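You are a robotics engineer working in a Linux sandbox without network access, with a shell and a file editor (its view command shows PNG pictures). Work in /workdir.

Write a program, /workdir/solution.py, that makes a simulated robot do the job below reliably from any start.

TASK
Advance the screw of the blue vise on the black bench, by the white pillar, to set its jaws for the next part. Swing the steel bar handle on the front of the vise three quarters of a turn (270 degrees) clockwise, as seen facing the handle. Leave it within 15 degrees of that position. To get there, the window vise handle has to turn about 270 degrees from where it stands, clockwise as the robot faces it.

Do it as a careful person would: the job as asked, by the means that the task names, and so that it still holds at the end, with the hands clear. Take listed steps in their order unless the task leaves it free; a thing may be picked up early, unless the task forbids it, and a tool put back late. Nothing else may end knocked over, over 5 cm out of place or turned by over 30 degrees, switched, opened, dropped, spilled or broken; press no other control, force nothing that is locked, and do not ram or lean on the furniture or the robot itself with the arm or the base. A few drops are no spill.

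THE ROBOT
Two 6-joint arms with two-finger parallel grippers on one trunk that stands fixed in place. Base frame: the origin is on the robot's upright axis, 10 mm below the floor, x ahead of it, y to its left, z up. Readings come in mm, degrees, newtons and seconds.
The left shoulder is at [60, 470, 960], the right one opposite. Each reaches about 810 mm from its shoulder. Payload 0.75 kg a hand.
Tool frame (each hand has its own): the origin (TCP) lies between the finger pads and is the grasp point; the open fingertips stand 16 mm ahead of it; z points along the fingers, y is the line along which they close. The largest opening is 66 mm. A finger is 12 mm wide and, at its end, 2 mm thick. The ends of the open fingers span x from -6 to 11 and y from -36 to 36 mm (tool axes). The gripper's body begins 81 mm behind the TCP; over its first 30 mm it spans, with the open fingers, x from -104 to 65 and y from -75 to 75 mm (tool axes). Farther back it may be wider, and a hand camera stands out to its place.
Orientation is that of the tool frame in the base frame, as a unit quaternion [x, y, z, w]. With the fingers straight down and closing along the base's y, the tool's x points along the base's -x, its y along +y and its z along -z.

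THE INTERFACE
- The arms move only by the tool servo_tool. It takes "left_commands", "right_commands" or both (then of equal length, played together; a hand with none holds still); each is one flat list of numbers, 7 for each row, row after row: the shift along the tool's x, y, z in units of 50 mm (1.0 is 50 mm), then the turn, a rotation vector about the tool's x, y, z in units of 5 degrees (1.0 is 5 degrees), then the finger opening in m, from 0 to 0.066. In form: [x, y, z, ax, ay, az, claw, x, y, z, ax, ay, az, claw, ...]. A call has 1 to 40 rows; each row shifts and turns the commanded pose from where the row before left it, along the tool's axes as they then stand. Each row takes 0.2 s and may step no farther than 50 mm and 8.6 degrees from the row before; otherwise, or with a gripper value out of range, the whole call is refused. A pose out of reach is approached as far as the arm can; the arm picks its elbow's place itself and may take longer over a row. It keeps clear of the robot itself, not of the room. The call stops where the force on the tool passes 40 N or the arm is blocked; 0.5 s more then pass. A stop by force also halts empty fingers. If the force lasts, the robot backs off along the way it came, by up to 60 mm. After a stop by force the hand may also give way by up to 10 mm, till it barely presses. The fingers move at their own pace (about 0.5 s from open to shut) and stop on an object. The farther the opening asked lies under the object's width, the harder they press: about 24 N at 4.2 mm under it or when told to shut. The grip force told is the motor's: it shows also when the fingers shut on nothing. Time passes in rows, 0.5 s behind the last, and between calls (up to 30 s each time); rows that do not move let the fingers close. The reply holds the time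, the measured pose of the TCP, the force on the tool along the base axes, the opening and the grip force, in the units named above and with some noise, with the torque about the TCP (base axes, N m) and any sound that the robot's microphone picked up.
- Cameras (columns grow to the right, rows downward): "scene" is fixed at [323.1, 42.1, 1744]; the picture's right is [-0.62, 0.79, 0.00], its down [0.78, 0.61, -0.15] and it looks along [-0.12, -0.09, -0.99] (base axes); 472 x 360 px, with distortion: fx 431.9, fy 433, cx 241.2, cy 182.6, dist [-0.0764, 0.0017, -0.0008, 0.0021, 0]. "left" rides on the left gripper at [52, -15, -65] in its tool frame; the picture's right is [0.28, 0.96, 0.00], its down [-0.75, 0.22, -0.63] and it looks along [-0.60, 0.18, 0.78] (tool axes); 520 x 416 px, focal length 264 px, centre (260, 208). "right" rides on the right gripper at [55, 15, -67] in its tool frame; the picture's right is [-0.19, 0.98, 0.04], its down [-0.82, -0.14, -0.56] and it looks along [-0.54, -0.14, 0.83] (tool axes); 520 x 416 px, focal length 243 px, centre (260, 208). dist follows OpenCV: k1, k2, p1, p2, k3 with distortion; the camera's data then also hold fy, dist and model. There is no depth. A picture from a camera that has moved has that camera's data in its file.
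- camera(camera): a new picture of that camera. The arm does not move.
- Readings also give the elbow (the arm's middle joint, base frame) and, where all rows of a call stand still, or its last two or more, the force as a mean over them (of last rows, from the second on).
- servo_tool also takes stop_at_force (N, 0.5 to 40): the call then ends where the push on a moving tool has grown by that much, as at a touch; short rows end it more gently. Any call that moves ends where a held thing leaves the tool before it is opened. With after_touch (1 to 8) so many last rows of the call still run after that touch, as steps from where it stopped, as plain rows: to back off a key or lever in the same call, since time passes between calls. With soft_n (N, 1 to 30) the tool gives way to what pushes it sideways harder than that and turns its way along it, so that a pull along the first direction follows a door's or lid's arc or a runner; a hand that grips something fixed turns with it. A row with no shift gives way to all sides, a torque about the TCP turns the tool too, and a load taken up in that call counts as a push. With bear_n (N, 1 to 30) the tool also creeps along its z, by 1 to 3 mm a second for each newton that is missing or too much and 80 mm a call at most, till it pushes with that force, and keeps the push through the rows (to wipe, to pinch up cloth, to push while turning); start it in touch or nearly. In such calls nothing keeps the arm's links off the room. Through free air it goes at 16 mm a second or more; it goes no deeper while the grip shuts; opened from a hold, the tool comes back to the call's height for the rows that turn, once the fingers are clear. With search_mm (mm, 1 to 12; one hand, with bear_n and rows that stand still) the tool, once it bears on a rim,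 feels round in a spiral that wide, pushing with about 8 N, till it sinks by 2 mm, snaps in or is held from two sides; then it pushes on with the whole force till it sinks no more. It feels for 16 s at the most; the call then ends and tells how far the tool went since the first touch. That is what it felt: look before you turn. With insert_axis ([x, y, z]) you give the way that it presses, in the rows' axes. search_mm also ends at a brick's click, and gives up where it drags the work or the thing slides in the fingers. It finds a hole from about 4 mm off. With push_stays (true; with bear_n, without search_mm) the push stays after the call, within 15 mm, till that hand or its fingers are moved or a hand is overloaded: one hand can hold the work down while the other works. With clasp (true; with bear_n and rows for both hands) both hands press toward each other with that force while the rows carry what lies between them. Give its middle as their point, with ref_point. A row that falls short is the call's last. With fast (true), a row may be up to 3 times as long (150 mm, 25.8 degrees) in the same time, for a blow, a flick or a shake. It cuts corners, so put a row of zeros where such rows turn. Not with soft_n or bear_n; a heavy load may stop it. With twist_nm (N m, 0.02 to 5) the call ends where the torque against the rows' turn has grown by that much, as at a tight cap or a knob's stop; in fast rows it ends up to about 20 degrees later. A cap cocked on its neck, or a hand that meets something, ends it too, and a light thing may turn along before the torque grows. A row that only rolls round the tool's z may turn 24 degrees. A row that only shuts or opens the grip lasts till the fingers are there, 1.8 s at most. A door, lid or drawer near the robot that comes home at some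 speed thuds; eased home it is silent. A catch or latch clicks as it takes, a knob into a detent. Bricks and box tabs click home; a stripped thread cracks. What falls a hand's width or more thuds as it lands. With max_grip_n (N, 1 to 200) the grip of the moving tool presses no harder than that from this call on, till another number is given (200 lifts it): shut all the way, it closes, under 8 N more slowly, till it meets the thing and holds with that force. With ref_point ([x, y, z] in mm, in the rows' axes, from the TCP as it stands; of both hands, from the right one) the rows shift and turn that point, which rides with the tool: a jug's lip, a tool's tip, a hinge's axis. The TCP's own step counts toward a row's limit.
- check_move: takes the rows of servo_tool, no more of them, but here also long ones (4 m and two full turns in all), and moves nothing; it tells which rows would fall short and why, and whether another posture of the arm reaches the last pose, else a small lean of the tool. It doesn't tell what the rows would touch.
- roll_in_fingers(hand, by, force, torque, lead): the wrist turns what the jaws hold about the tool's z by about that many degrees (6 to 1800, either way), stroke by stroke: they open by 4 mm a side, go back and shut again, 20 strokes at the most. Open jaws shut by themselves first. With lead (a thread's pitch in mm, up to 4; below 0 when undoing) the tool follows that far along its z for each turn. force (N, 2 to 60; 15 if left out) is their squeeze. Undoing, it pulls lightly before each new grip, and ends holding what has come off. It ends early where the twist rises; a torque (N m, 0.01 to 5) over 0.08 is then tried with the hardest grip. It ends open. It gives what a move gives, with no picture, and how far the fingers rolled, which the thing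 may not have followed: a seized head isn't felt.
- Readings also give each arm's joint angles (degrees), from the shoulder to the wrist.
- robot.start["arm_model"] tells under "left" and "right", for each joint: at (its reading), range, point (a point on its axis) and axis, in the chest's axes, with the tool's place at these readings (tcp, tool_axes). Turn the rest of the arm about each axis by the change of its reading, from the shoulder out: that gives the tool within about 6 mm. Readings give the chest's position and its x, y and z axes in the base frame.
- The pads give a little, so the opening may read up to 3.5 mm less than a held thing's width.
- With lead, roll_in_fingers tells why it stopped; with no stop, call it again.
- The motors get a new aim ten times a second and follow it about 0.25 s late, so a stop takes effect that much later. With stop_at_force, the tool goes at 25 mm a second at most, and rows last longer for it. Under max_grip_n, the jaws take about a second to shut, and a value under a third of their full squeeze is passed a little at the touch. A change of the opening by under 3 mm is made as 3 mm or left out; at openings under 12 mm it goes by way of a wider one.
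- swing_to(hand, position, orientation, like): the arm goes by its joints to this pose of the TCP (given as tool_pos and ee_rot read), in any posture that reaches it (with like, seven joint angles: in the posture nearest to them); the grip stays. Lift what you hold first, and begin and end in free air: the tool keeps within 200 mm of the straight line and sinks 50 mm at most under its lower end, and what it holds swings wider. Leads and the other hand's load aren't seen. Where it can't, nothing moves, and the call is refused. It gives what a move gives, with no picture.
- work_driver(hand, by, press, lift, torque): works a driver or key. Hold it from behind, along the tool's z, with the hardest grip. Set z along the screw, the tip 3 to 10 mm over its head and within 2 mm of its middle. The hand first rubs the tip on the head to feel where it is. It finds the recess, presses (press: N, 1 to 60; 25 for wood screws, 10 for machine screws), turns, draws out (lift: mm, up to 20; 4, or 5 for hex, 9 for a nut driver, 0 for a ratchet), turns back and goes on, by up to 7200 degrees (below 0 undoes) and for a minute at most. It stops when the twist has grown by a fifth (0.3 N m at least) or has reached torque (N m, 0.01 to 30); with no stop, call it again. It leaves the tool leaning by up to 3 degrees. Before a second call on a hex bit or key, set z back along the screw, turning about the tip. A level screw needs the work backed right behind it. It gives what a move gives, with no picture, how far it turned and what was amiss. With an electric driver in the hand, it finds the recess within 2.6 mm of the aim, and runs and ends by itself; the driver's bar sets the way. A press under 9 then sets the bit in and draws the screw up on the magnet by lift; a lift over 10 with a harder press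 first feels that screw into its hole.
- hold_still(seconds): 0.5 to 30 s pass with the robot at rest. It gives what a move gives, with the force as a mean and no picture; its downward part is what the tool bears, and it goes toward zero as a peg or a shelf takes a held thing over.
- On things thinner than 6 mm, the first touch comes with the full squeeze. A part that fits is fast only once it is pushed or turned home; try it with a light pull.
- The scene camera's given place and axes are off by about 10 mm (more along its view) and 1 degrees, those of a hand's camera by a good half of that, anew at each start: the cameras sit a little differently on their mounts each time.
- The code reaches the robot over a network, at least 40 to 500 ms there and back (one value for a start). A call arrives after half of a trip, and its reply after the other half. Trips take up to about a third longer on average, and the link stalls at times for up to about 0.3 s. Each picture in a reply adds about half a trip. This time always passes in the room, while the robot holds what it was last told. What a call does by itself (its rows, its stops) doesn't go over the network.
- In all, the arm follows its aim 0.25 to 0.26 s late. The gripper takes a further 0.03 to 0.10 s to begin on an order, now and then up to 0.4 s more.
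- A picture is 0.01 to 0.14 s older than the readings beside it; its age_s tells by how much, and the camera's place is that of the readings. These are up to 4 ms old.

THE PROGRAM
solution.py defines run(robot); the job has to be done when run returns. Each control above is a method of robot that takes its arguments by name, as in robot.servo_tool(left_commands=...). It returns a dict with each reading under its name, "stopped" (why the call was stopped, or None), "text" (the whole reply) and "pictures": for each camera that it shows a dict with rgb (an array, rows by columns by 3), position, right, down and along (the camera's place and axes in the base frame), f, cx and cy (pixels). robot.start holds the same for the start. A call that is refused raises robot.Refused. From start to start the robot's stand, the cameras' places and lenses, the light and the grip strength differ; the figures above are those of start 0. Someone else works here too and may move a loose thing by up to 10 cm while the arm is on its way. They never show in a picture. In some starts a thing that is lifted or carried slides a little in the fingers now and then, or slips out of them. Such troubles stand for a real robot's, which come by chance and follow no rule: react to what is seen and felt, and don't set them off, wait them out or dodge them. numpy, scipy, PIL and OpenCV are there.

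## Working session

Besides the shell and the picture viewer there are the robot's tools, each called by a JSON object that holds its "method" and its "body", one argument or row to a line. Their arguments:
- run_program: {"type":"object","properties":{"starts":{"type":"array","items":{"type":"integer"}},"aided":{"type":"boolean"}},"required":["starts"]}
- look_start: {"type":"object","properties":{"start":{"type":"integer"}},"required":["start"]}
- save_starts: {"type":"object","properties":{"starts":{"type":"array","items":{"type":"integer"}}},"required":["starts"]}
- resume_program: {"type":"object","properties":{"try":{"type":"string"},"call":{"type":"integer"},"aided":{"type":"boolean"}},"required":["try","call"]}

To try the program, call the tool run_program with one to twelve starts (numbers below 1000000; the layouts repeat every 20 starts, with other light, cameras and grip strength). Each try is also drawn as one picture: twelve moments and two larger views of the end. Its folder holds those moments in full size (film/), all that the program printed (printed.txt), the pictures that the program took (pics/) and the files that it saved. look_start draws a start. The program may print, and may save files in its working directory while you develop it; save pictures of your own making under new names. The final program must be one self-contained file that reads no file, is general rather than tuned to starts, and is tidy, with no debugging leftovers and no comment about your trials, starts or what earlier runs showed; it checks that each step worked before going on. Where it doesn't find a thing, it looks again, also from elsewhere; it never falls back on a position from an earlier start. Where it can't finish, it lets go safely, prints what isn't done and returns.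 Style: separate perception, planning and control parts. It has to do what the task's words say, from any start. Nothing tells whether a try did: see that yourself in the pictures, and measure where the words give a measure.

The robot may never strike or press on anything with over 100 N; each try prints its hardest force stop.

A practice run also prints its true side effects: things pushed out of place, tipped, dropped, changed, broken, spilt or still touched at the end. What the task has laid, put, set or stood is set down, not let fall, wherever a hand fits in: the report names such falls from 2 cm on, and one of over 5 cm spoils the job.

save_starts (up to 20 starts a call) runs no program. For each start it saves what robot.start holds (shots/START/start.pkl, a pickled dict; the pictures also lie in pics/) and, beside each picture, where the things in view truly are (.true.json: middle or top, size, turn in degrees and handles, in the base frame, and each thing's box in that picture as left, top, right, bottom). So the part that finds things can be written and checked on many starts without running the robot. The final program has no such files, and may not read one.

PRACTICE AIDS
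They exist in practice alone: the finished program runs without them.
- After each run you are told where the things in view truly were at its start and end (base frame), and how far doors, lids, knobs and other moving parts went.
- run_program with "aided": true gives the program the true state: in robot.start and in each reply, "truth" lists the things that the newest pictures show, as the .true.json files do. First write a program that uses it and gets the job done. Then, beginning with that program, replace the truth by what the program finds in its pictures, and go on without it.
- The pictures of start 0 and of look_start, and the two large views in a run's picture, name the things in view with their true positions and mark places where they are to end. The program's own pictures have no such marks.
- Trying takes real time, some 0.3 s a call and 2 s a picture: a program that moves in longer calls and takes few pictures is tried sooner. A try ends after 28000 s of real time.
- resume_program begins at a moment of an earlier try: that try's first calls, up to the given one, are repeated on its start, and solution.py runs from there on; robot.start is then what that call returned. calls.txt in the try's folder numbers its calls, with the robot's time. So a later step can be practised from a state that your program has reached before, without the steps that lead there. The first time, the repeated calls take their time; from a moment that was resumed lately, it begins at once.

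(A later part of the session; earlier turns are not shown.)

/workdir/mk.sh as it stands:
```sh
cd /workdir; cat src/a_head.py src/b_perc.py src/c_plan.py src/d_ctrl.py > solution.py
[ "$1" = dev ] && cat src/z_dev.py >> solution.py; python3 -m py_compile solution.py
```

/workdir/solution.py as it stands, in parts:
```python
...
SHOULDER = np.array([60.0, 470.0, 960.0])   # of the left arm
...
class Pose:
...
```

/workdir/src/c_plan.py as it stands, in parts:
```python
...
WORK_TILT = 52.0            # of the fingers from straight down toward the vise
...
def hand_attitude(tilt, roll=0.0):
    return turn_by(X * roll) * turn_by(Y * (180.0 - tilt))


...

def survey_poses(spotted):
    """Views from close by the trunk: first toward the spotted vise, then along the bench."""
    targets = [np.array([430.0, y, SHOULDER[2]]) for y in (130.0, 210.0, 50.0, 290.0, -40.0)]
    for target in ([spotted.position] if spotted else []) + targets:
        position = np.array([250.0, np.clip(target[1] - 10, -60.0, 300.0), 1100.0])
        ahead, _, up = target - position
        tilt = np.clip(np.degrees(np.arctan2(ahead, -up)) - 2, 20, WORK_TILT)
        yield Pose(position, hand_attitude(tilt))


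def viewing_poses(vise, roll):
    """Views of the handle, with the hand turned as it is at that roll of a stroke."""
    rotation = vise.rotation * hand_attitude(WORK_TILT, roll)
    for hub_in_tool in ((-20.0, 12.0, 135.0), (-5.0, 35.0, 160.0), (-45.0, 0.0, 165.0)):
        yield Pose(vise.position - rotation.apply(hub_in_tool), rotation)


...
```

```bash
cd /workdir && python3 - <<'E'
p='src/c_plan.py';s=open(p).read()
a=s.index('def survey_poses');b=s.index('def viewing_poses')
s=s[:a]+'''def survey_poses(spotted):
    """Views from close by the trunk: first toward the spotted vise, then along the bench."""
    targets = [spotted.position] if spotted else []
    targets += [np.array([430.0, y, SHOULDER[2]]) for y in (130.0, 210.0, 50.0, 290.0, -40.0)]
    for height in (1100.0, 1135.0):
        for target in targets:
            position = np.array([250.0, np.clip(target[1] - 10, -60.0, 300.0), height])
            ahead, _, up = target - position
            tilt = np.clip(np.degrees(np.arctan2(ahead, -up)) - 2, 20, WORK_TILT)
            yield Pose(position, hand_attitude(tilt))


'''+s[b:]
open(p,'w').write(s)
E
cat > src/z_fault2.py <<'E'
_count=dict(look=0)
_sh2=sight_handle
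def sight_handle(v,e,near=None):
    _count['look']+=1
    r=_sh2(v,e,near)
    if _count['look']<=7: print('inject: no sighting, had',r and round(r.angle,1));return None
    return r
E
bash mk.sh dev; cat src/z_fault2.py >> solution.py; python3 -m py_compile solution.py; sed -n 1,60p runs/011_start1015/calls.txt
```

```text
1 2.3 s servo_tool
2 5.1 s servo_tool
3 5.4 s camera
4 8.8 s servo_tool
5 9.2 s camera
6 14.4 s servo_tool
7 14.8 s camera
8 20.6 s servo_tool
9 20.9 s camera
10 25.2 s servo_tool
11 26.2 s servo_tool
12 27.7 s servo_tool
13 28.8 s servo_tool
14 29.1 s camera
15 32.0 s servo_tool
16 33.6 s servo_tool
17 34.0 s camera
18 37.8 s servo_tool
19 39.6 s servo_tool
20 41.4 s servo_tool
21 44.3 s servo_tool
22 44.7 s camera
23 48.7 s servo_tool
24 49.8 s servo_tool
25 51.3 s servo_tool
26 51.7 s camera
27 54.6 s servo_tool
28 56.3 s servo_tool
29 56.6 s camera
30 60.5 s servo_tool
31 62.0 s servo_tool
32 63.8 s servo_tool
33 66.5 s servo_tool
34 66.9 s camera
35 71.1 s servo_tool
36 72.3 s servo_tool
37 73.8 s servo_tool
38 74.2 s camera
39 77.2 s servo_tool
40 78.3 s servo_tool
41 80.2 s servo_tool
42 80.5 s camera
43 84.3 s servo_tool
44 85.8 s servo_tool
45 87.9 s servo_tool
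46 91.1 s servo_tool
47 91.4 s camera
48 95.9 s servo_tool
49 97.6 s servo_tool
50 98.7 s servo_tool
51 99.1 s camera
52 101.8 s servo_tool
53 102.9 s servo_tool
54 104.6 s servo_tool
55 105.0 s camera
56 108.0 s servo_tool
57 109.7 s servo_tool
58 111.6 s servo_tool
59 113.9 s servo_tool
60 114.3 s camera
```

{"method": "run_program", "body": {
  "starts": [18,16],
  "aided": true
}}

```text
start 18: the program ran to its end; ended at 169 s after 100 calls; force stops 0; side effects: none; picture: runs/013_start18/film.png
truly, at the start (base frame, mm): window vise handle middle [367.0, 145.0, 964.0], turned to 0.0 degrees (shut 0.0, open 3600.0); window vise jaw middle [428.0, 166.0, 993.0], slid to 0.0 (shut 0.0, open 50.0); combination wrench middle [576.0, -162.0, 902.0], turned -24.0 degrees; combination wrench middle [598.0, -82.0, 903.0], turned -16.0 degrees
truly, at the end (base frame, mm): window vise handle middle [369.0, 160.0, 978.0], turned to 268.2 degrees (shut 0.0, open 3600.0); window vise jaw middle [431.0, 167.0, 993.0], slid to 3.7 (shut 0.0, open 50.0); combination wrench middle [576.0, -162.0, 902.0], turned -24.0 degrees; combination wrench middle [630.0, -421.0, 903.0], turned 66.0 degrees
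truly, parts that move: window vise handle turns from 0 (shut) to 3600 (open) degrees: 0 at the start, 0 to 268.2 on the way, 268.2 at the end; window vise jaw slides from 0 (shut) to 50 (open) mm: 0 at the start, 0 to 3.7 on the way, 3.7 at the end
inject: no sighting, had 0.8
inject: no sighting, had 0.8
inject: no sighting, had 0.9
LOOK NONE 4
inject: no sighting, had None
LOOK NONE 5
inject: no sighting, had None
inject: no sighting, had -0.0
inject: no sighting, had 1.3
The handle has turned 51 of 270 degrees.
The handle has turned 93 of 270 degrees.
The handle has turned 134 of 270 degrees.
The handle has turned 176 of 270 degrees.
The handle has turned 220 of 270 degrees.
The handle has turned 269 of 270 degrees.
Done: the handle stands 269 degrees clockwise of where it was.

start 16: the program ran to its end; ended at 185 s after 104 calls; force stops 0; side effects: none; picture: runs/013_start16/film.png
truly, at the start (base frame, mm): window vise handle middle [464.0, 69.0, 958.0], turned to 0.0 degrees (shut 0.0, open 3600.0); window vise jaw middle [527.0, 78.0, 987.0], slid to 0.0 (shut 0.0, open 50.0); combination wrench middle [664.0, -156.0, 897.0], turned -8.0 degrees; combination wrench middle [668.0, -275.0, 896.0], turned -48.0 degrees
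truly, at the end (base frame, mm): window vise handle middle [469.0, 82.0, 972.0], turned to 270.8 degrees (shut 0.0, open 3600.0); window vise jaw middle [531.0, 78.0, 987.0], slid to 3.8 (shut 0.0, open 50.0)
truly, parts that move: window vise handle turns from 0 (shut) to 3600 (open) degrees: 0 at the start, 0 to 270.8 on the way, 270.8 at the end; window vise jaw slides from 0 (shut) to 50 (open) mm: 0 at the start, 0 to 3.8 on the way, 3.8 at the end
inject: no sighting, had 0.4
inject: no sighting, had -0.2
inject: no sighting, had 0.9
inject: no sighting, had 0.3
LOOK NONE 5
inject: no sighting, had None
LOOK NONE 6
inject: no sighting, had None
inject: no sighting, had -0.4
The handle has turned 52 of 270 degrees.
The handle has turned 104 of 270 degrees.
The handle has turned 153 of 270 degrees.
The handle has turned 190 of 270 degrees.
The handle has turned 230 of 270 degrees.
The handle has turned 271 of 270 degrees.
Done: the handle stands 271 degrees clockwise of where it was.
```

View /workdir/runs/013_start18/film.png

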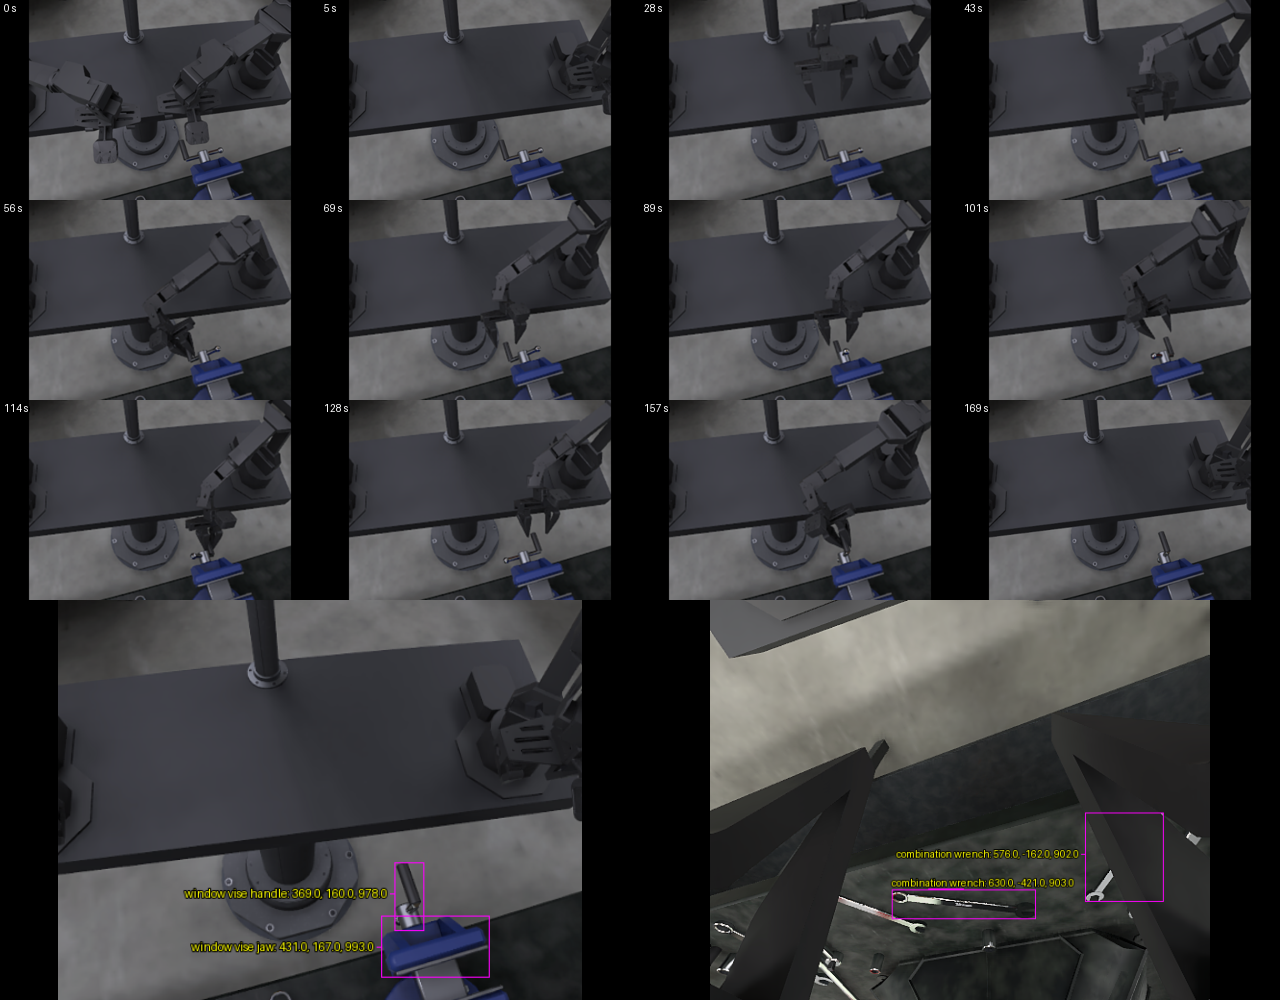

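```bash
cd /workdir && bash mk.sh && awk 'length>100' solution.py; grep -n "pickle\|_p(\|inject" solution.py; python3 -m pyflakes solution.py 2>&1 | head; md5sum solution.py; grep -h -A3 wrench shots/18/pics/*.true.json | head -40
```

```text
python3.13: No module named pyflakes
2865c0c8e0369fc2d9ec75ba1f0e3680  solution.py
{"time_s": 0.0, "things": [{"name": "window vise handle", "centre": [367.0, 145.0, 964.0], "handles": [[342.0, 104.0, 964.0]], "moves": "turns", "axis": [0.99, 0.12, 0.0], "pivot": [370.0, 159.0, 964.0], "now": 0.0, "shut_open": [0.0, 3600.0], "box": [174, 185, 292, 294]}, {"name": "window vise jaw", "centre": [428.0, 166.0, 993.0], "moves": "slides", "axis": [0.99, 0.12, 0.0], "now": 0.0, "shut_open": [0.0, 50.0], "box": [135, 262, 299, 416]}, {"name": "combination wrench", "centre": [576.0, -162.0, 902.0], "size": [206.0, 29.0, 7.0], "yaw": -24.0, "tilt": 0, "foot_top_z": [899.0, 905.0]}, {"name": "combination wrench", "centre": [598.0, -82.0, 903.0], "size": [295.0, 46.0, 8.0], "yaw": -16.0, "tilt": 0, "foot_top_z": [899.0, 907.0]}]}
--
{"time_s": 0.0, "things": [{"name": "window vise handle", "centre": [367.0, 145.0, 964.0], "handles": [[342.0, 104.0, 964.0]], "moves": "turns", "axis": [0.99, 0.12, 0.0], "pivot": [370.0, 159.0, 964.0], "now": 0.0, "shut_open": [0.0, 3600.0]}, {"name": "window vise jaw", "centre": [428.0, 166.0, 993.0], "moves": "slides", "axis": [0.99, 0.12, 0.0], "now": 0.0, "shut_open": [0.0, 50.0]}, {"name": "combination wrench", "centre": [576.0, -162.0, 902.0], "size": [206.0, 29.0, 7.0], "yaw": -24.0, "tilt": 0, "foot_top_z": [899.0, 905.0], "box": [252, 257, 293, 349]}, {"name": "combination wrench", "centre": [598.0, -82.0, 903.0], "size": [295.0, 46.0, 8.0], "yaw": -16.0, "tilt": 0, "foot_top_z": [899.0, 907.0], "box": [304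, 230, 365, 368]}]}
--
{"time_s": 0.0, "things": [{"name": "window vise handle", "centre": [367.0, 145.0, 964.0], "handles": [[342.0, 104.0, 964.0]], "moves": "turns", "axis": [0.99, 0.12, 0.0], "pivot": [370.0, 159.0, 964.0], "now": 0.0, "shut_open": [0.0, 3600.0], "box": [269, 251, 350, 295]}, {"name": "window vise jaw", "centre": [428.0, 166.0, 993.0], "moves": "slides", "axis": [0.99, 0.12, 0.0], "now": 0.0, "shut_open": [0.0, 50.0], "box": [290, 282, 387, 337]}, {"name": "combination wrench", "centre": [576.0, -162.0, 902.0], "size": [206.0, 29.0, 7.0], "yaw": -24.0, "tilt": 0, "foot_top_z": [899.0, 905.0]}, {"name": "combination wrench", "centre": [598.0, -82.0, 903.0], "size": [295.0, 46.0, 8.0], "yaw": -16.0, "tilt": 0, "foot_top_z": [899.0, 907.0], "box": [190, 351, 211, 369]}]}
```

{"method": "resume_program", "body": {
  "try": "011_start1015",
  "call": 33
}}

```text
start 1015: the program ran to its end; ended at 233 s after 90 calls; force stops 0; side effects: none; picture: runs/014_start1015/film.png
truly, at the start (base frame, mm): window vise handle middle [359.0, 138.0, 971.0], turned to 0.0 degrees (shut 0.0, open 3600.0); window vise jaw middle [420.0, 158.0, 1000.0], slid to 0.0 (shut 0.0, open 50.0); combination wrench middle [611.0, -67.0, 910.0], turned 18.0 degrees; combination wrench middle [638.0, -234.0, 909.0], turned 71.0 degrees
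truly, at the end (base frame, mm): window vise handle middle [364.0, 139.0, 967.0], turned to 374.2 degrees (shut 0.0, open 3600.0); window vise jaw middle [425.0, 159.0, 1000.0], slid to 5.2 (shut 0.0, open 50.0)
truly, parts that move: window vise handle turns from 0 (shut) to 3600 (open) degrees: 0 at the start, 0 to 381.3 on the way, 374.2 at the end; window vise jaw slides from 0 (shut) to 50 (open) mm: 0 at the start, 0 to 5.3 on the way, 5.2 at the end
The handle has turned 53 of 270 degrees.
The handle has turned 106 of 270 degrees.
The handle has turned 163 of 270 degrees.
The handle has turned 219 of 270 degrees.
The handle has turned 275 of 270 degrees.
The handle has turned 272 of 270 degrees.
Done: the handle stands 272 degrees clockwise of where it was.
```

{"method": "resume_program", "body": {
  "try": "011_start1015",
  "call": 59
}}

```text
start 1015: the program ran to its end; ended at 261 s after 77 calls; force stops 0; side effects: none; picture: runs/015_start1015/film.png
truly, at the start (base frame, mm): window vise handle middle [359.0, 138.0, 971.0], turned to 0.0 degrees (shut 0.0, open 3600.0); window vise jaw middle [420.0, 158.0, 1000.0], slid to 0.0 (shut 0.0, open 50.0); combination wrench middle [611.0, -67.0, 910.0], turned 18.0 degrees; combination wrench middle [638.0, -234.0, 909.0], turned 71.0 degrees
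truly, at the end (base frame, mm): window vise handle middle [364.0, 156.0, 957.0], turned to 467.2 degrees (shut 0.0, open 3600.0); window vise jaw middle [426.0, 159.0, 1000.0], slid to 6.5 (shut 0.0, open 50.0)
truly, parts that move: window vise handle turns from 0 (shut) to 3600 (open) degrees: 0 at the start, 0 to 467.2 on the way, 467.2 at the end; window vise jaw slides from 0 (shut) to 50 (open) mm: 0 at the start, 0 to 6.5 on the way, 6.5 at the end
The handle has turned 51 of 270 degrees.
The handle has turned 110 of 270 degrees.
The handle has turned 169 of 270 degrees.
The handle has turned 218 of 270 degrees.
The handle has turned 274 of 270 degrees.
Done: the handle stands 274 degrees clockwise of where it was.
```

```bash
cd /workdir && cat runs/011_start1015/printed.txt; md5sum solution.py
```

```text
The handle has turned 54 of 270 degrees.
The handle has turned 103 of 270 degrees.
The handle has turned 155 of 270 degrees.
The handle has turned 193 of 270 degrees.
The handle has turned 231 of 270 degrees.
The handle has turned 273 of 270 degrees.
Done: the handle stands 273 degrees clockwise of where it was.
2865c0c8e0369fc2d9ec75ba1f0e3680  solution.py
```

{"method": "run_program", "body": {
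  "starts": [2000,2001,2002,2003,2004,2005,2006,2007,2008,2009]
}}

```text
start 2000: the program ran to its end; ended at 147 s after 86 calls; force stops 0; side effects: none; picture: runs/016_start2000/film.png
truly, at the start (base frame, mm): window vise handle middle [390.0, 100.0, 975.0], turned to 0.0 degrees (shut 0.0, open 3600.0); window vise jaw middle [454.0, 108.0, 1004.0], slid to 0.0 (shut 0.0, open 50.0); combination wrench middle [537.0, -321.0, 913.0], turned -10.0 degrees; combination wrench middle [579.0, -135.0, 914.0], turned -12.0 degrees
truly, at the end (base frame, mm): window vise handle middle [395.0, 113.0, 989.0], turned to 272.4 degrees (shut 0.0, open 3600.0); window vise jaw middle [458.0, 107.0, 1004.0], slid to 3.8 (shut 0.0, open 50.0); combination wrench middle [537.0, -321.0, 913.0], turned -10.0 degrees; combination wrench middle [556.0, -492.0, 914.0], turned -13.0 degrees; combination wrench middle [579.0, -135.0, 914.0], turned -12.0 degrees
truly, parts that move: window vise handle turns from 0 (shut) to 3600 (open) degrees: 0 at the start, 0 to 272.4 on the way, 272.4 at the end; window vise jaw slides from 0 (shut) to 50 (open) mm: 0 at the start, 0 to 3.8 on the way, 3.8 at the end
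The handle has turned 51 of 270 degrees.
The handle has turned 108 of 270 degrees.
The handle has turned 161 of 270 degrees.
The handle has turned 214 of 270 degrees.
The handle has turned 241 of 270 degrees.
The handle has turned 272 of 270 degrees.
Done: the handle stands 272 degrees clockwise of where it was.

start 2001: the program ran to its end; ended at 140 s after 79 calls; force stops 0; side effects: none; picture: runs/016_start2001/film.png
truly, at the start (base frame, mm): window vise handle middle [392.0, 88.0, 959.0], turned to 0.0 degrees (shut 0.0, open 3600.0); window vise jaw middle [456.0, 99.0, 988.0], slid to 0.0 (shut 0.0, open 50.0); combination wrench middle [600.0, -131.0, 898.0], turned -7.0 degrees; combination wrench middle [623.0, -268.0, 897.0], turned 36.0 degrees; combination wrench middle [580.0, -430.0, 898.0], turned -17.0 degrees
truly, at the end (base frame, mm): window vise handle middle [397.0, 101.0, 973.0], turned to 271.1 degrees (shut 0.0, open 3600.0); window vise jaw middle [459.0, 99.0, 988.0], slid to 3.8 (shut 0.0, open 50.0); combination wrench middle [580.0, -430.0, 898.0], turned -17.0 degrees; combination wrench middle [623.0, -268.0, 897.0], turned 36.0 degrees
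truly, parts that move: window vise handle turns from 0 (shut) to 3600 (open) degrees: 0 at the start, 0 to 271.1 on the way, 271.1 at the end; window vise jaw slides from 0 (shut) to 50 (open) mm: 0 at the start, 0 to 3.8 on the way, 3.8 at the end
The handle has turned 51 of 270 degrees.
The handle has turned 101 of 270 degrees.
The handle has turned 140 of 270 degrees.
The handle has turned 181 of 270 degrees.
The handle has turned 223 of 270 degrees.
The handle has turned 271 of 270 degrees.
Done: the handle stands 271 degrees clockwise of where it was.

start 2002: the program ran to its end; ended at 163 s after 81 calls; force stops 0; side effects: none; picture: runs/016_start2002/film.png
truly, at the start (base frame, mm): window vise handle middle [396.0, 104.0, 969.0], turned to 0.0 degrees (shut 0.0, open 3600.0); window vise jaw middle [458.0, 121.0, 998.0], slid to 0.0 (shut 0.0, open 50.0); combination wrench middle [603.0, -237.0, 907.0], turned 19.0 degrees; combination wrench middle [613.0, -140.0, 908.0], turned 19.0 degrees; combination wrench middle [614.0, -397.0, 908.0], turned 4.0 degrees
truly, at the end (base frame, mm): window vise handle middle [400.0, 118.0, 983.0], turned to 271.2 degrees (shut 0.0, open 3600.0); window vise jaw middle [462.0, 121.0, 998.0], slid to 3.8 (shut 0.0, open 50.0); combination wrench middle [603.0, -237.0, 907.0], turned 19.0 degrees; combination wrench middle [614.0, -397.0, 908.0], turned 4.0 degrees
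truly, parts that move: window vise handle turns from 0 (shut) to 3600 (open) degrees: 0 at the start, 0 to 271.2 on the way, 271.2 at the end; window vise jaw slides from 0 (shut) to 50 (open) mm: 0 at the start, 0 to 3.8 on the way, 3.8 at the end
The handle has turned 53 of 270 degrees.
The handle has turned 108 of 270 degrees.
The handle has turned 158 of 270 degrees.
The handle has turned 212 of 270 degrees.
The handle has turned 238 of 270 degrees.
The handle has turned 271 of 270 degrees.
Done: the handle stands 271 degrees clockwise of where it was.

start 2003: the program ran to its end; ended at 157 s after 82 calls; force stops 0; side effects: none; picture: runs/016_start2003/film.png
truly, at the start (base frame, mm): window vise handle middle [456.0, 99.0, 973.0], turned to 0.0 degrees (shut 0.0, open 3600.0); window vise jaw middle [518.0, 117.0, 1003.0], slid to 0.0 (shut 0.0, open 50.0)
truly, at the end (base frame, mm): window vise handle middle [459.0, 113.0, 987.0], turned to 269.0 degrees (shut 0.0, open 3600.0); window vise jaw middle [521.0, 117.0, 1003.0], slid to 3.7 (shut 0.0, open 50.0)
truly, parts that move: window vise handle turns from 0 (shut) to 3600 (open) degrees: 0 at the start, 0 to 269 on the way, 269 at the end; window vise jaw slides from 0 (shut) to 50 (open) mm: 0 at the start, 0 to 3.7 on the way, 3.7 at the end
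The handle has turned 51 of 270 degrees.
The handle has turned 105 of 270 degrees.
The handle has turned 158 of 270 degrees.
The handle has turned 194 of 270 degrees.
The handle has turned 229 of 270 degrees.
The handle has turned 270 of 270 degrees.
Done: the handle stands 270 degrees clockwise of where it was.

start 2004: the program ran to its end; ended at 160 s after 84 calls; force stops 0; side effects: none; picture: runs/016_start2004/film.png
truly, at the start (base frame, mm): window vise handle middle [442.0, 145.0, 974.0], turned to 0.0 degrees (shut 0.0, open 3600.0); window vise jaw middle [505.0, 158.0, 1003.0], slid to 0.0 (shut 0.0, open 50.0); combination wrench middle [655.0, -68.0, 913.0], turned -5.0 degrees; combination wrench middle [659.0, -187.0, 912.0], turned 34.0 degrees
truly, at the end (base frame, mm): window vise handle middle [446.0, 159.0, 988.0], turned to 270.8 degrees (shut 0.0, open 3600.0); window vise jaw middle [508.0, 158.0, 1003.0], slid to 3.8 (shut 0.0, open 50.0); combination wrench middle [608.0, -355.0, 913.0], turned 46.0 degrees
truly, parts that move: window vise handle turns from 0 (shut) to 3600 (open) degrees: 0 at the start, 0 to 270.8 on the way, 270.8 at the end; window vise jaw slides from 0 (shut) to 50 (open) mm: 0 at the start, 0 to 3.8 on the way, 3.8 at the end
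The handle has turned 53 of 270 degrees.
The handle has turned 102 of 270 degrees.
The handle has turned 153 of 270 degrees.
The handle has turned 191 of 270 degrees.
The handle has turned 229 of 270 degrees.
The handle has turned 271 of 270 degrees.
Done: the handle stands 271 degrees clockwise of where it was.

start 2005: the program ran to its end; ended at 133 s after 82 calls; force stops 0; side effects: none; picture: runs/016_start2005/film.png
truly, at the start (base frame, mm): window vise handle middle [370.0, 148.0, 973.0], turned to 0.0 degrees (shut 0.0, open 3600.0); window vise jaw middle [432.0, 165.0, 1003.0], slid to 0.0 (shut 0.0, open 50.0); combination wrench middle [624.0, -64.0, 913.0], turned 5.0 degrees; combination wrench middle [610.0, -235.0, 912.0], turned 0.0 degrees
truly, at the end (base frame, mm): window vise handle middle [373.0, 162.0, 987.0], turned to 270.2 degrees (shut 0.0, open 3600.0); window vise jaw middle [436.0, 166.0, 1003.0], slid to 3.8 (shut 0.0, open 50.0); combination wrench middle [610.0, -235.0, 912.0], turned 0.0 degrees; combination wrench middle [621.0, -357.0, 912.0], turned -6.0 degrees; socket middle [630.0, -446.0, 926.0], turned 61.0 degrees
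truly, parts that move: window vise handle turns from 0 (shut) to 3600 (open) degrees: 0 at the start, 0 to 270.2 on the way, 270.2 at the end; window vise jaw slides from 0 (shut) to 50 (open) mm: 0 at the start, 0 to 3.8 on the way, 3.8 at the end
The handle has turned 46 of 270 degrees.
The handle has turned 103 of 270 degrees.
The handle has turned 159 of 270 degrees.
The handle has turned 211 of 270 degrees.
The handle has turned 241 of 270 degrees.
The handle has turned 269 of 270 degrees.
Done: the handle stands 269 degrees clockwise of where it was.

start 2006: the program ran to its end; ended at 164 s after 84 calls; force stops 0; side effects: none; picture: runs/016_start2006/film.png
truly, at the start (base frame, mm): window vise handle middle [450.0, 102.0, 962.0], turned to 0.0 degrees (shut 0.0, open 3600.0); window vise jaw middle [511.0, 120.0, 992.0], slid to 0.0 (shut 0.0, open 50.0); combination wrench middle [681.0, -274.0, 901.0], turned 1.0 degrees; combination wrench middle [698.0, -121.0, 902.0], turned -7.0 degrees; combination wrench middle [664.0, -449.0, 901.0], turned 51.0 degrees
truly, at the end (base frame, mm): window vise handle middle [453.0, 115.0, 976.0], turned to 273.5 degrees (shut 0.0, open 3600.0); window vise jaw middle [515.0, 120.0, 992.0], slid to 3.8 (shut 0.0, open 50.0)
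truly, parts that move: window vise handle turns from 0 (shut) to 3600 (open) degrees: 0 at the start, 0 to 273.5 on the way, 273.5 at the end; window vise jaw slides from 0 (shut) to 50 (open) mm: 0 at the start, 0 to 3.8 on the way, 3.8 at the end
The handle has turned 43 of 270 degrees.
The handle has turned 91 of 270 degrees.
The handle has turned 143 of 270 degrees.
The handle has turned 186 of 270 degrees.
The handle has turned 228 of 270 degrees.
The handle has turned 271 of 270 degrees.
Done: the handle stands 271 degrees clockwise of where it was.

start 2007: the program ran to its end; ended at 123 s after 69 calls; force stops 0; side effects: none; picture: runs/016_start2007/film.png
truly, at the start (base frame, mm): window vise handle middle [383.0, 158.0, 962.0], turned to 0.0 degrees (shut 0.0, open 3600.0); window vise jaw middle [444.0, 178.0, 991.0], slid to 0.0 (shut 0.0, open 50.0); combination wrench middle [620.0, -28.0, 901.0], turned 2.0 degrees; combination wrench middle [653.0, -174.0, 900.0], turned 62.0 degrees
truly, at the end (base frame, mm): window vise handle middle [385.0, 173.0, 975.0], turned to 266.3 degrees (shut 0.0, open 3600.0); window vise jaw middle [447.0, 179.0, 991.0], slid to 3.7 (shut 0.0, open 50.0); combination wrench middle [601.0, -410.0, 900.0], turned 39.0 degrees
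truly, parts that move: window vise handle turns from 0 (shut) to 3600 (open) degrees: 0 at the start, 0 to 266.3 on the way, 266.3 at the end; window vise jaw slides from 0 (shut) to 50 (open) mm: 0 at the start, 0 to 3.7 on the way, 3.7 at the end
The handle has turned 56 of 270 degrees.
The handle has turned 112 of 270 degrees.
The handle has turned 159 of 270 degrees.
The handle has turned 214 of 270 degrees.
The handle has turned 267 of 270 degrees.
Done: the handle stands 267 degrees clockwise of where it was.

start 2008: the program ran to its end; ended at 170 s after 87 calls; force stops 0; side effects: none; picture: runs/016_start2008/film.png
truly, at the start (base frame, mm): window vise handle middle [405.0, 139.0, 957.0], turned to 0.0 degrees (shut 0.0, open 3600.0); window vise jaw middle [466.0, 159.0, 987.0], slid to 0.0 (shut 0.0, open 50.0); combination wrench middle [643.0, -47.0, 896.0], turned 2.0 degrees; combination wrench middle [647.0, -172.0, 895.0], turned 16.0 degrees
truly, at the end (base frame, mm): window vise handle middle [407.0, 153.0, 971.0], turned to 268.7 degrees (shut 0.0, open 3600.0); window vise jaw middle [469.0, 159.0, 987.0], slid to 3.7 (shut 0.0, open 50.0)
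truly, parts that move: window vise handle turns from 0 (shut) to 3600 (open) degrees: 0 at the start, 0 to 268.7 on the way, 268.7 at the end; window vise jaw slides from 0 (shut) to 50 (open) mm: 0 at the start, 0 to 3.7 on the way, 3.7 at the end
The handle has turned 52 of 270 degrees.
The handle has turned 99 of 270 degrees.
The handle has turned 137 of 270 degrees.
The handle has turned 174 of 270 degrees.
The handle has turned 216 of 270 degrees.
The handle has turned 268 of 270 degrees.
Done: the handle stands 268 degrees clockwise of where it was.

start 2009: the program ran to its end; ended at 167 s after 84 calls; force stops 0; side effects: none; picture: runs/016_start2009/film.png
truly, at the start (base frame, mm): window vise handle middle [449.0, 57.0, 970.0], turned to 0.0 degrees (shut 0.0, open 3600.0); window vise jaw middle [512.0, 70.0, 1000.0], slid to 0.0 (shut 0.0, open 50.0); combination wrench middle [644.0, -307.0, 908.0], turned 12.0 degrees; combination wrench middle [675.0, -189.0, 909.0], turned -11.0 degrees
truly, at the end (base frame, mm): window vise handle middle [454.0, 71.0, 984.0], turned to 271.7 degrees (shut 0.0, open 3600.0); window vise jaw middle [516.0, 70.0, 1000.0], slid to 3.8 (shut 0.0, open 50.0)
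truly, parts that move: window vise handle turns from 0 (shut) to 3600 (open) degrees: 0 at the start, 0 to 271.7 on the way, 271.7 at the end; window vise jaw slides from 0 (shut) to 50 (open) mm: 0 at the start, 0 to 3.8 on the way, 3.8 at the end
The handle has turned 49 of 270 degrees.
The handle has turned 99 of 270 degrees.
The handle has turned 137 of 270 degrees.
The handle has turned 176 of 270 degrees.
The handle has turned 222 of 270 degrees.
The handle has turned 272 of 270 degrees.
Done: the handle stands 272 degrees clockwise of where it was.
```

{"method": "run_program", "body": {
  "starts": [2010,2011,2012,2013,2014,2015,2016,2017,2018,2019]
}}

```text
start 2010: the program ran to its end; ended at 140 s after 80 calls; force stops 0; side effects: none; picture: runs/017_start2010/film.png
truly, at the start (base frame, mm): window vise handle middle [387.0, 63.0, 963.0], turned to 0.0 degrees (shut 0.0, open 3600.0); window vise jaw middle [451.0, 74.0, 993.0], slid to 0.0 (shut 0.0, open 50.0); combination wrench middle [554.0, -297.0, 901.0], turned 57.0 degrees; combination wrench middle [594.0, -157.0, 902.0], turned -7.0 degrees
truly, at the end (base frame, mm): window vise handle middle [392.0, 76.0, 977.0], turned to 271.7 degrees (shut 0.0, open 3600.0); window vise jaw middle [454.0, 74.0, 993.0], slid to 3.8 (shut 0.0, open 50.0); combination wrench middle [554.0, -297.0, 901.0], turned 57.0 degrees; combination wrench middle [547.0, -470.0, 902.0], turned -14.0 degrees
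truly, parts that move: window vise handle turns from 0 (shut) to 3600 (open) degrees: 0 at the start, 0 to 271.7 on the way, 271.7 at the end; window vise jaw slides from 0 (shut) to 50 (open) mm: 0 at the start, 0 to 3.8 on the way, 3.8 at the end
The handle has turned 51 of 270 degrees.
The handle has turned 100 of 270 degrees.
The handle has turned 140 of 270 degrees.
The handle has turned 180 of 270 degrees.
The handle has turned 223 of 270 degrees.
The handle has turned 271 of 270 degrees.
Done: the handle stands 271 degrees clockwise of where it was.

start 2011: the program ran to its end; ended at 136 s after 81 calls; force stops 0; side effects: none; picture: runs/017_start2011/film.png
truly, at the start (base frame, mm): window vise handle middle [449.0, 127.0, 962.0], turned to 0.0 degrees (shut 0.0, open 3600.0); window vise jaw middle [511.0, 144.0, 992.0], slid to 0.0 (shut 0.0, open 50.0); combination wrench middle [633.0, -264.0, 901.0], turned 47.0 degrees
truly, at the end (base frame, mm): window vise handle middle [453.0, 140.0, 976.0], turned to 273.8 degrees (shut 0.0, open 3600.0); window vise jaw middle [515.0, 144.0, 992.0], slid to 3.8 (shut 0.0, open 50.0); combination wrench middle [623.0, -393.0, 901.0], turned 48.0 degrees
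truly, parts that move: window vise handle turns from 0 (shut) to 3600 (open) degrees: 0 at the start, 0 to 273.8 on the way, 273.8 at the end; window vise jaw slides from 0 (shut) to 50 (open) mm: 0 at the start, 0 to 3.8 on the way, 3.8 at the end
The handle has turned 52 of 270 degrees.
The handle has turned 101 of 270 degrees.
The handle has turned 139 of 270 degrees.
The handle has turned 180 of 270 degrees.
The handle has turned 220 of 270 degrees.
The handle has turned 274 of 270 degrees.
Done: the handle stands 274 degrees clockwise of where it was.

start 2012: the program ran to its end; ended at 147 s after 82 calls; force stops 0; side effects: none; picture: runs/017_start2012/film.png
truly, at the start (base frame, mm): window vise handle middle [428.0, 155.0, 958.0], turned to 0.0 degrees (shut 0.0, open 3600.0); window vise jaw middle [491.0, 170.0, 987.0], slid to 0.0 (shut 0.0, open 50.0); combination wrench middle [658.0, -165.0, 896.0], turned -10.0 degrees; combination wrench middle [659.0, -73.0, 897.0], turned 5.0 degrees
truly, at the end (base frame, mm): window vise handle middle [432.0, 169.0, 971.0], turned to 269.3 degrees (shut 0.0, open 3600.0); window vise jaw middle [494.0, 170.0, 987.0], slid to 3.7 (shut 0.0, open 50.0)
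truly, parts that move: window vise handle turns from 0 (shut) to 3600 (open) degrees: 0 at the start, 0 to 269.3 on the way, 269.3 at the end; window vise jaw slides from 0 (shut) to 50 (open) mm: 0 at the start, 0 to 3.7 on the way, 3.7 at the end
The handle has turned 53 of 270 degrees.
The handle has turned 105 of 270 degrees.
The handle has turned 153 of 270 degrees.
The handle has turned 190 of 270 degrees.
The handle has turned 229 of 270 degrees.
The handle has turned 270 of 270 degrees.
Done: the handle stands 270 degrees clockwise of where it was.

start 2013: the program ran to its end; ended at 153 s after 83 calls; force stops 0; side effects: none; picture: runs/017_start2013/film.png
truly, at the start (base frame, mm): window vise handle middle [384.0, 131.0, 974.0], turned to 0.0 degrees (shut 0.0, open 3600.0); window vise jaw middle [447.0, 143.0, 1004.0], slid to 0.0 (shut 0.0, open 50.0); combination wrench middle [585.0, -103.0, 913.0], turned -1.0 degrees; combination wrench middle [585.0, -208.0, 912.0], turned 6.0 degrees
truly, at the end (base frame, mm): window vise handle middle [388.0, 146.0, 988.0], turned to 264.9 degrees (shut 0.0, open 3600.0); window vise jaw middle [451.0, 143.0, 1004.0], slid to 3.7 (shut 0.0, open 50.0); combination wrench middle [581.0, -396.0, 913.0], turned 46.0 degrees; combination wrench middle [585.0, -208.0, 912.0], turned 6.0 degrees
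truly, parts that move: window vise handle turns from 0 (shut) to 3600 (open) degrees: 0 at the start, 0 to 264.9 on the way, 264.9 at the end; window vise jaw slides from 0 (shut) to 50 (open) mm: 0 at the start, 0 to 3.7 on the way, 3.7 at the end
The handle has turned 53 of 270 degrees.
The handle has turned 111 of 270 degrees.
The handle has turned 155 of 270 degrees.
The handle has turned 188 of 270 degrees.
The handle has turned 225 of 270 degrees.
The handle has turned 266 of 270 degrees.
Done: the handle stands 266 degrees clockwise of where it was.

start 2014: the program ran to its end; ended at 140 s after 82 calls; force stops 0; side effects: none; picture: runs/017_start2014/film.png
truly, at the start (base frame, mm): window vise handle middle [369.0, 93.0, 969.0], turned to 0.0 degrees (shut 0.0, open 3600.0); window vise jaw middle [431.0, 110.0, 998.0], slid to 0.0 (shut 0.0, open 50.0); combination wrench middle [549.0, -261.0, 907.0], turned 37.0 degrees; combination wrench middle [589.0, -119.0, 908.0], turned -5.0 degrees
truly, at the end (base frame, mm): window vise handle middle [372.0, 107.0, 982.0], turned to 271.5 degrees (shut 0.0, open 3600.0); window vise jaw middle [434.0, 110.0, 998.0], slid to 3.8 (shut 0.0, open 50.0); combination wrench middle [549.0, -261.0, 907.0], turned 37.0 degrees; combination wrench middle [585.0, -505.0, 907.0], turned 39.0 degrees
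truly, parts that move: window vise handle turns from 0 (shut) to 3600 (open) degrees: 0 at the start, 0 to 271.5 on the way, 271.5 at the end; window vise jaw slides from 0 (shut) to 50 (open) mm: 0 at the start, 0 to 3.8 on the way, 3.8 at the end
The handle has turned 48 of 270 degrees.
The handle has turned 93 of 270 degrees.
The handle has turned 128 of 270 degrees.
The handle has turned 172 of 270 degrees.
The handle has turned 220 of 270 degrees.
The handle has turned 273 of 270 degrees.
Done: the handle stands 273 degrees clockwise of where it was.

start 2015: the program ran to its end; ended at 121 s after 70 calls; force stops 0; side effects: none; picture: runs/017_start2015/film.png
truly, at the start (base frame, mm): window vise handle middle [359.0, 138.0, 971.0], turned to 0.0 degrees (shut 0.0, open 3600.0); window vise jaw middle [420.0, 158.0, 1000.0], slid to 0.0 (shut 0.0, open 50.0); combination wrench middle [611.0, -67.0, 910.0], turned 18.0 degrees; combination wrench middle [638.0, -234.0, 909.0], turned 71.0 degrees; combination wrench middle [633.0, -395.0, 910.0], turned -1.0 degrees
truly, at the end (base frame, mm): window vise handle middle [362.0, 151.0, 985.0], turned to 272.1 degrees (shut 0.0, open 3600.0); window vise jaw middle [424.0, 159.0, 1000.0], slid to 3.8 (shut 0.0, open 50.0)
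truly, parts that move: window vise handle turns from 0 (shut) to 3600 (open) degrees: 0 at the start, 0 to 272.1 on the way, 272.1 at the end; window vise jaw slides from 0 (shut) to 50 (open) mm: 0 at the start, 0 to 3.8 on the way, 3.8 at the end
The handle has turned 56 of 270 degrees.
The handle has turned 111 of 270 degrees.
The handle has turned 160 of 270 degrees.
The handle has turned 215 of 270 degrees.
The handle has turned 272 of 270 degrees.
Done: the handle stands 272 degrees clockwise of where it was.

start 2016: the program ran to its end; ended at 154 s after 85 calls; force stops 0; side effects: none; picture: runs/017_start2016/film.png
truly, at the start (base frame, mm): window vise handle middle [464.0, 69.0, 958.0], turned to 0.0 degrees (shut 0.0, open 3600.0); window vise jaw middle [527.0, 78.0, 987.0], slid to 0.0 (shut 0.0, open 50.0); combination wrench middle [664.0, -156.0, 897.0], turned -8.0 degrees; combination wrench middle [668.0, -275.0, 896.0], turned -48.0 degrees
truly, at the end (base frame, mm): window vise handle middle [469.0, 82.0, 972.0], turned to 270.6 degrees (shut 0.0, open 3600.0); window vise jaw middle [531.0, 78.0, 987.0], slid to 3.8 (shut 0.0, open 50.0)
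truly, parts that move: window vise handle turns from 0 (shut) to 3600 (open) degrees: 0 at the start, 0 to 270.6 on the way, 270.6 at the end; window vise jaw slides from 0 (shut) to 50 (open) mm: 0 at the start, 0 to 3.8 on the way, 3.8 at the end
The handle has turned 52 of 270 degrees.
The handle has turned 106 of 270 degrees.
The handle has turned 156 of 270 degrees.
The handle has turned 190 of 270 degrees.
The handle has turned 228 of 270 degrees.
The handle has turned 270 of 270 degrees.
Done: the handle stands 270 degrees clockwise of where it was.

start 2017: the program ran to its end; ended at 155 s after 84 calls; force stops 0; side effects: none; picture: runs/017_start2017/film.png
truly, at the start (base frame, mm): window vise handle middle [367.0, 86.0, 971.0], turned to 0.0 degrees (shut 0.0, open 3600.0); window vise jaw middle [428.0, 103.0, 1001.0], slid to 0.0 (shut 0.0, open 50.0); combination wrench middle [585.0, -162.0, 911.0], turned 10.0 degrees; combination wrench middle [620.0, -323.0, 910.0], turned 10.0 degrees
truly, at the end (base frame, mm): window vise handle middle [370.0, 99.0, 985.0], turned to 273.0 degrees (shut 0.0, open 3600.0); window vise jaw middle [432.0, 103.0, 1001.0], slid to 3.8 (shut 0.0, open 50.0); combination wrench middle [620.0, -323.0, 910.0], turned 10.0 degrees; combination wrench middle [585.0, -162.0, 911.0], turned 10.0 degrees; combination wrench middle [610.0, -445.0, 910.0], turned 1.0 degrees
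truly, parts that move: window vise handle turns from 0 (shut) to 3600 (open) degrees: 0 at the start, 0 to 273 on the way, 273 at the end; window vise jaw slides from 0 (shut) to 50 (open) mm: 0 at the start, 0 to 3.8 on the way, 3.8 at the end
The handle has turned 52 of 270 degrees.
The handle has turned 103 of 270 degrees.
The handle has turned 155 of 270 degrees.
The handle has turned 192 of 270 degrees.
The handle has turned 231 of 270 degrees.
The handle has turned 273 of 270 degrees.
Done: the handle stands 273 degrees clockwise of where it was.

start 2018: the program ran to its end; ended at 153 s after 83 calls; force stops 0; side effects: none; picture: runs/017_start2018/film.png
truly, at the start (base frame, mm): window vise handle middle [367.0, 145.0, 964.0], turned to 0.0 degrees (shut 0.0, open 3600.0); window vise jaw middle [428.0, 166.0, 993.0], slid to 0.0 (shut 0.0, open 50.0); combination wrench middle [576.0, -162.0, 902.0], turned -24.0 degrees; combination wrench middle [598.0, -82.0, 903.0], turned -16.0 degrees
truly, at the end (base frame, mm): window vise handle middle [369.0, 160.0, 978.0], turned to 268.5 degrees (shut 0.0, open 3600.0); window vise jaw middle [431.0, 167.0, 993.0], slid to 3.7 (shut 0.0, open 50.0); combination wrench middle [576.0, -162.0, 902.0], turned -24.0 degrees
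truly, parts that move: window vise handle turns from 0 (shut) to 3600 (open) degrees: 0 at the start, 0 to 268.5 on the way, 268.5 at the end; window vise jaw slides from 0 (shut) to 50 (open) mm: 0 at the start, 0 to 3.7 on the way, 3.7 at the end
The handle has turned 54 of 270 degrees.
The handle has turned 108 of 270 degrees.
The handle has turned 158 of 270 degrees.
The handle has turned 214 of 270 degrees.
The handle has turned 241 of 270 degrees.
The handle has turned 269 of 270 degrees.
Done: the handle stands 269 degrees clockwise of where it was.

start 2019: the program ran to its end; ended at 142 s after 84 calls; force stops 0; side effects: none; picture: runs/017_start2019/film.png
truly, at the start (base frame, mm): window vise handle middle [458.0, 69.0, 964.0], turned to 0.0 degrees (shut 0.0, open 3600.0); window vise jaw middle [522.0, 78.0, 994.0], slid to 0.0 (shut 0.0, open 50.0); combination wrench middle [594.0, -380.0, 903.0], turned 26.0 degrees; combination wrench middle [650.0, -201.0, 904.0], turned 14.0 degrees
truly, at the end (base frame, mm): window vise handle middle [463.0, 82.0, 978.0], turned to 270.0 degrees (shut 0.0, open 3600.0); window vise jaw middle [525.0, 78.0, 994.0], slid to 3.7 (shut 0.0, open 50.0); combination wrench middle [594.0, -380.0, 903.0], turned 26.0 degrees
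truly, parts that move: window vise handle turns from 0 (shut) to 3600 (open) degrees: 0 at the start, 0 to 270 on the way, 270 at the end; window vise jaw slides from 0 (shut) to 50 (open) mm: 0 at the start, 0 to 3.7 on the way, 3.7 at the end
The handle has turned 52 of 270 degrees.
The handle has turned 105 of 270 degrees.
The handle has turned 155 of 270 degrees.
The handle has turned 191 of 270 degrees.
The handle has turned 230 of 270 degrees.
The handle has turned 271 of 270 degrees.
Done: the handle stands 271 degrees clockwise of where it was.
```

View /workdir/runs/016_start2007/film.png

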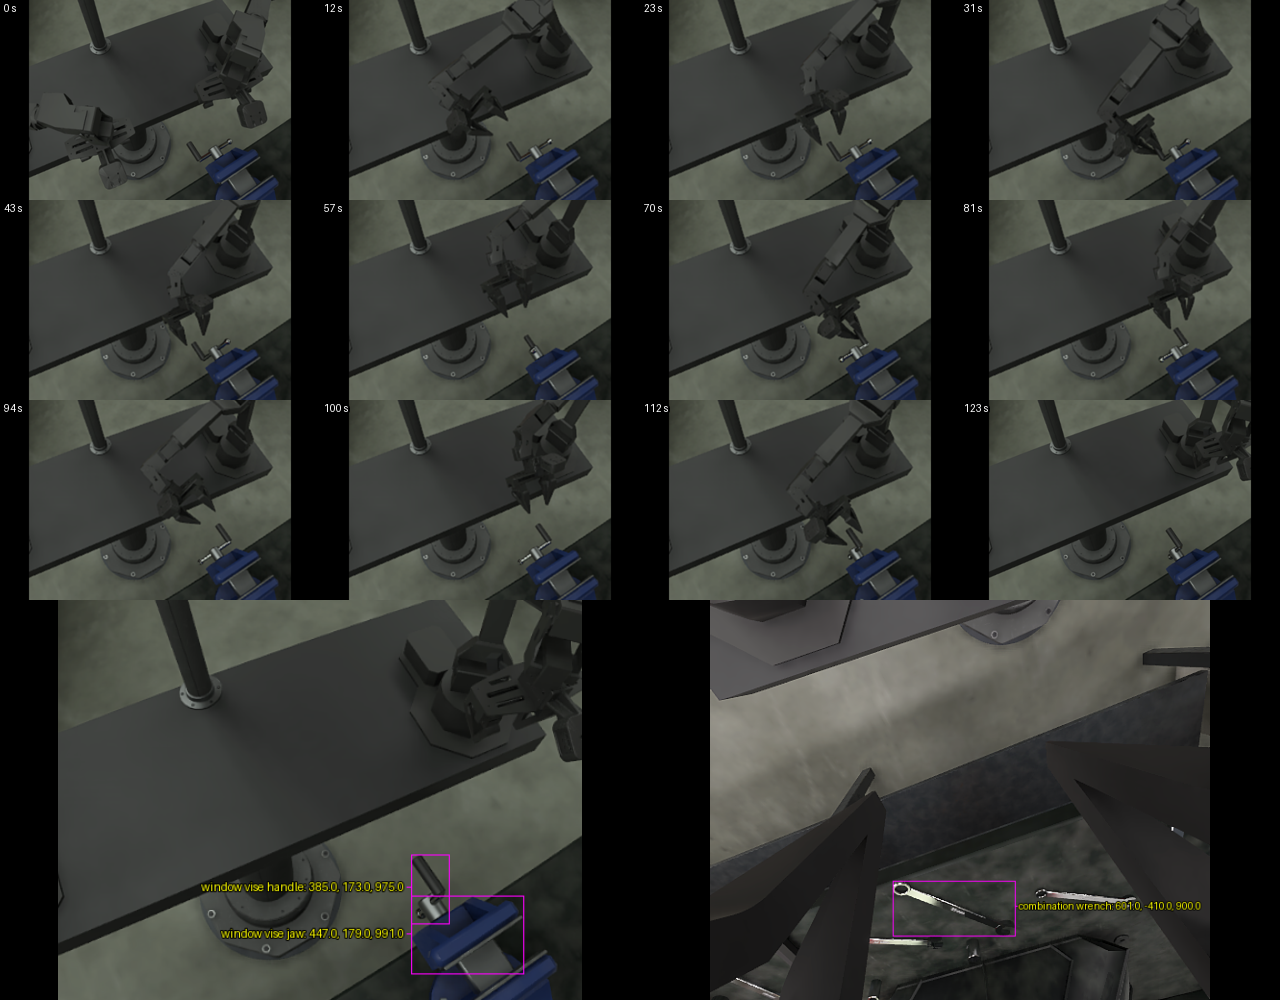

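```bash
cd /workdir && md5sum solution.py && grep -nE "open\(|truth|pickle|imwrite|savefig|np\.load" solution.py; echo checked
```

```text
2865c0c8e0369fc2d9ec75ba1f0e3680  solution.py
checked
```

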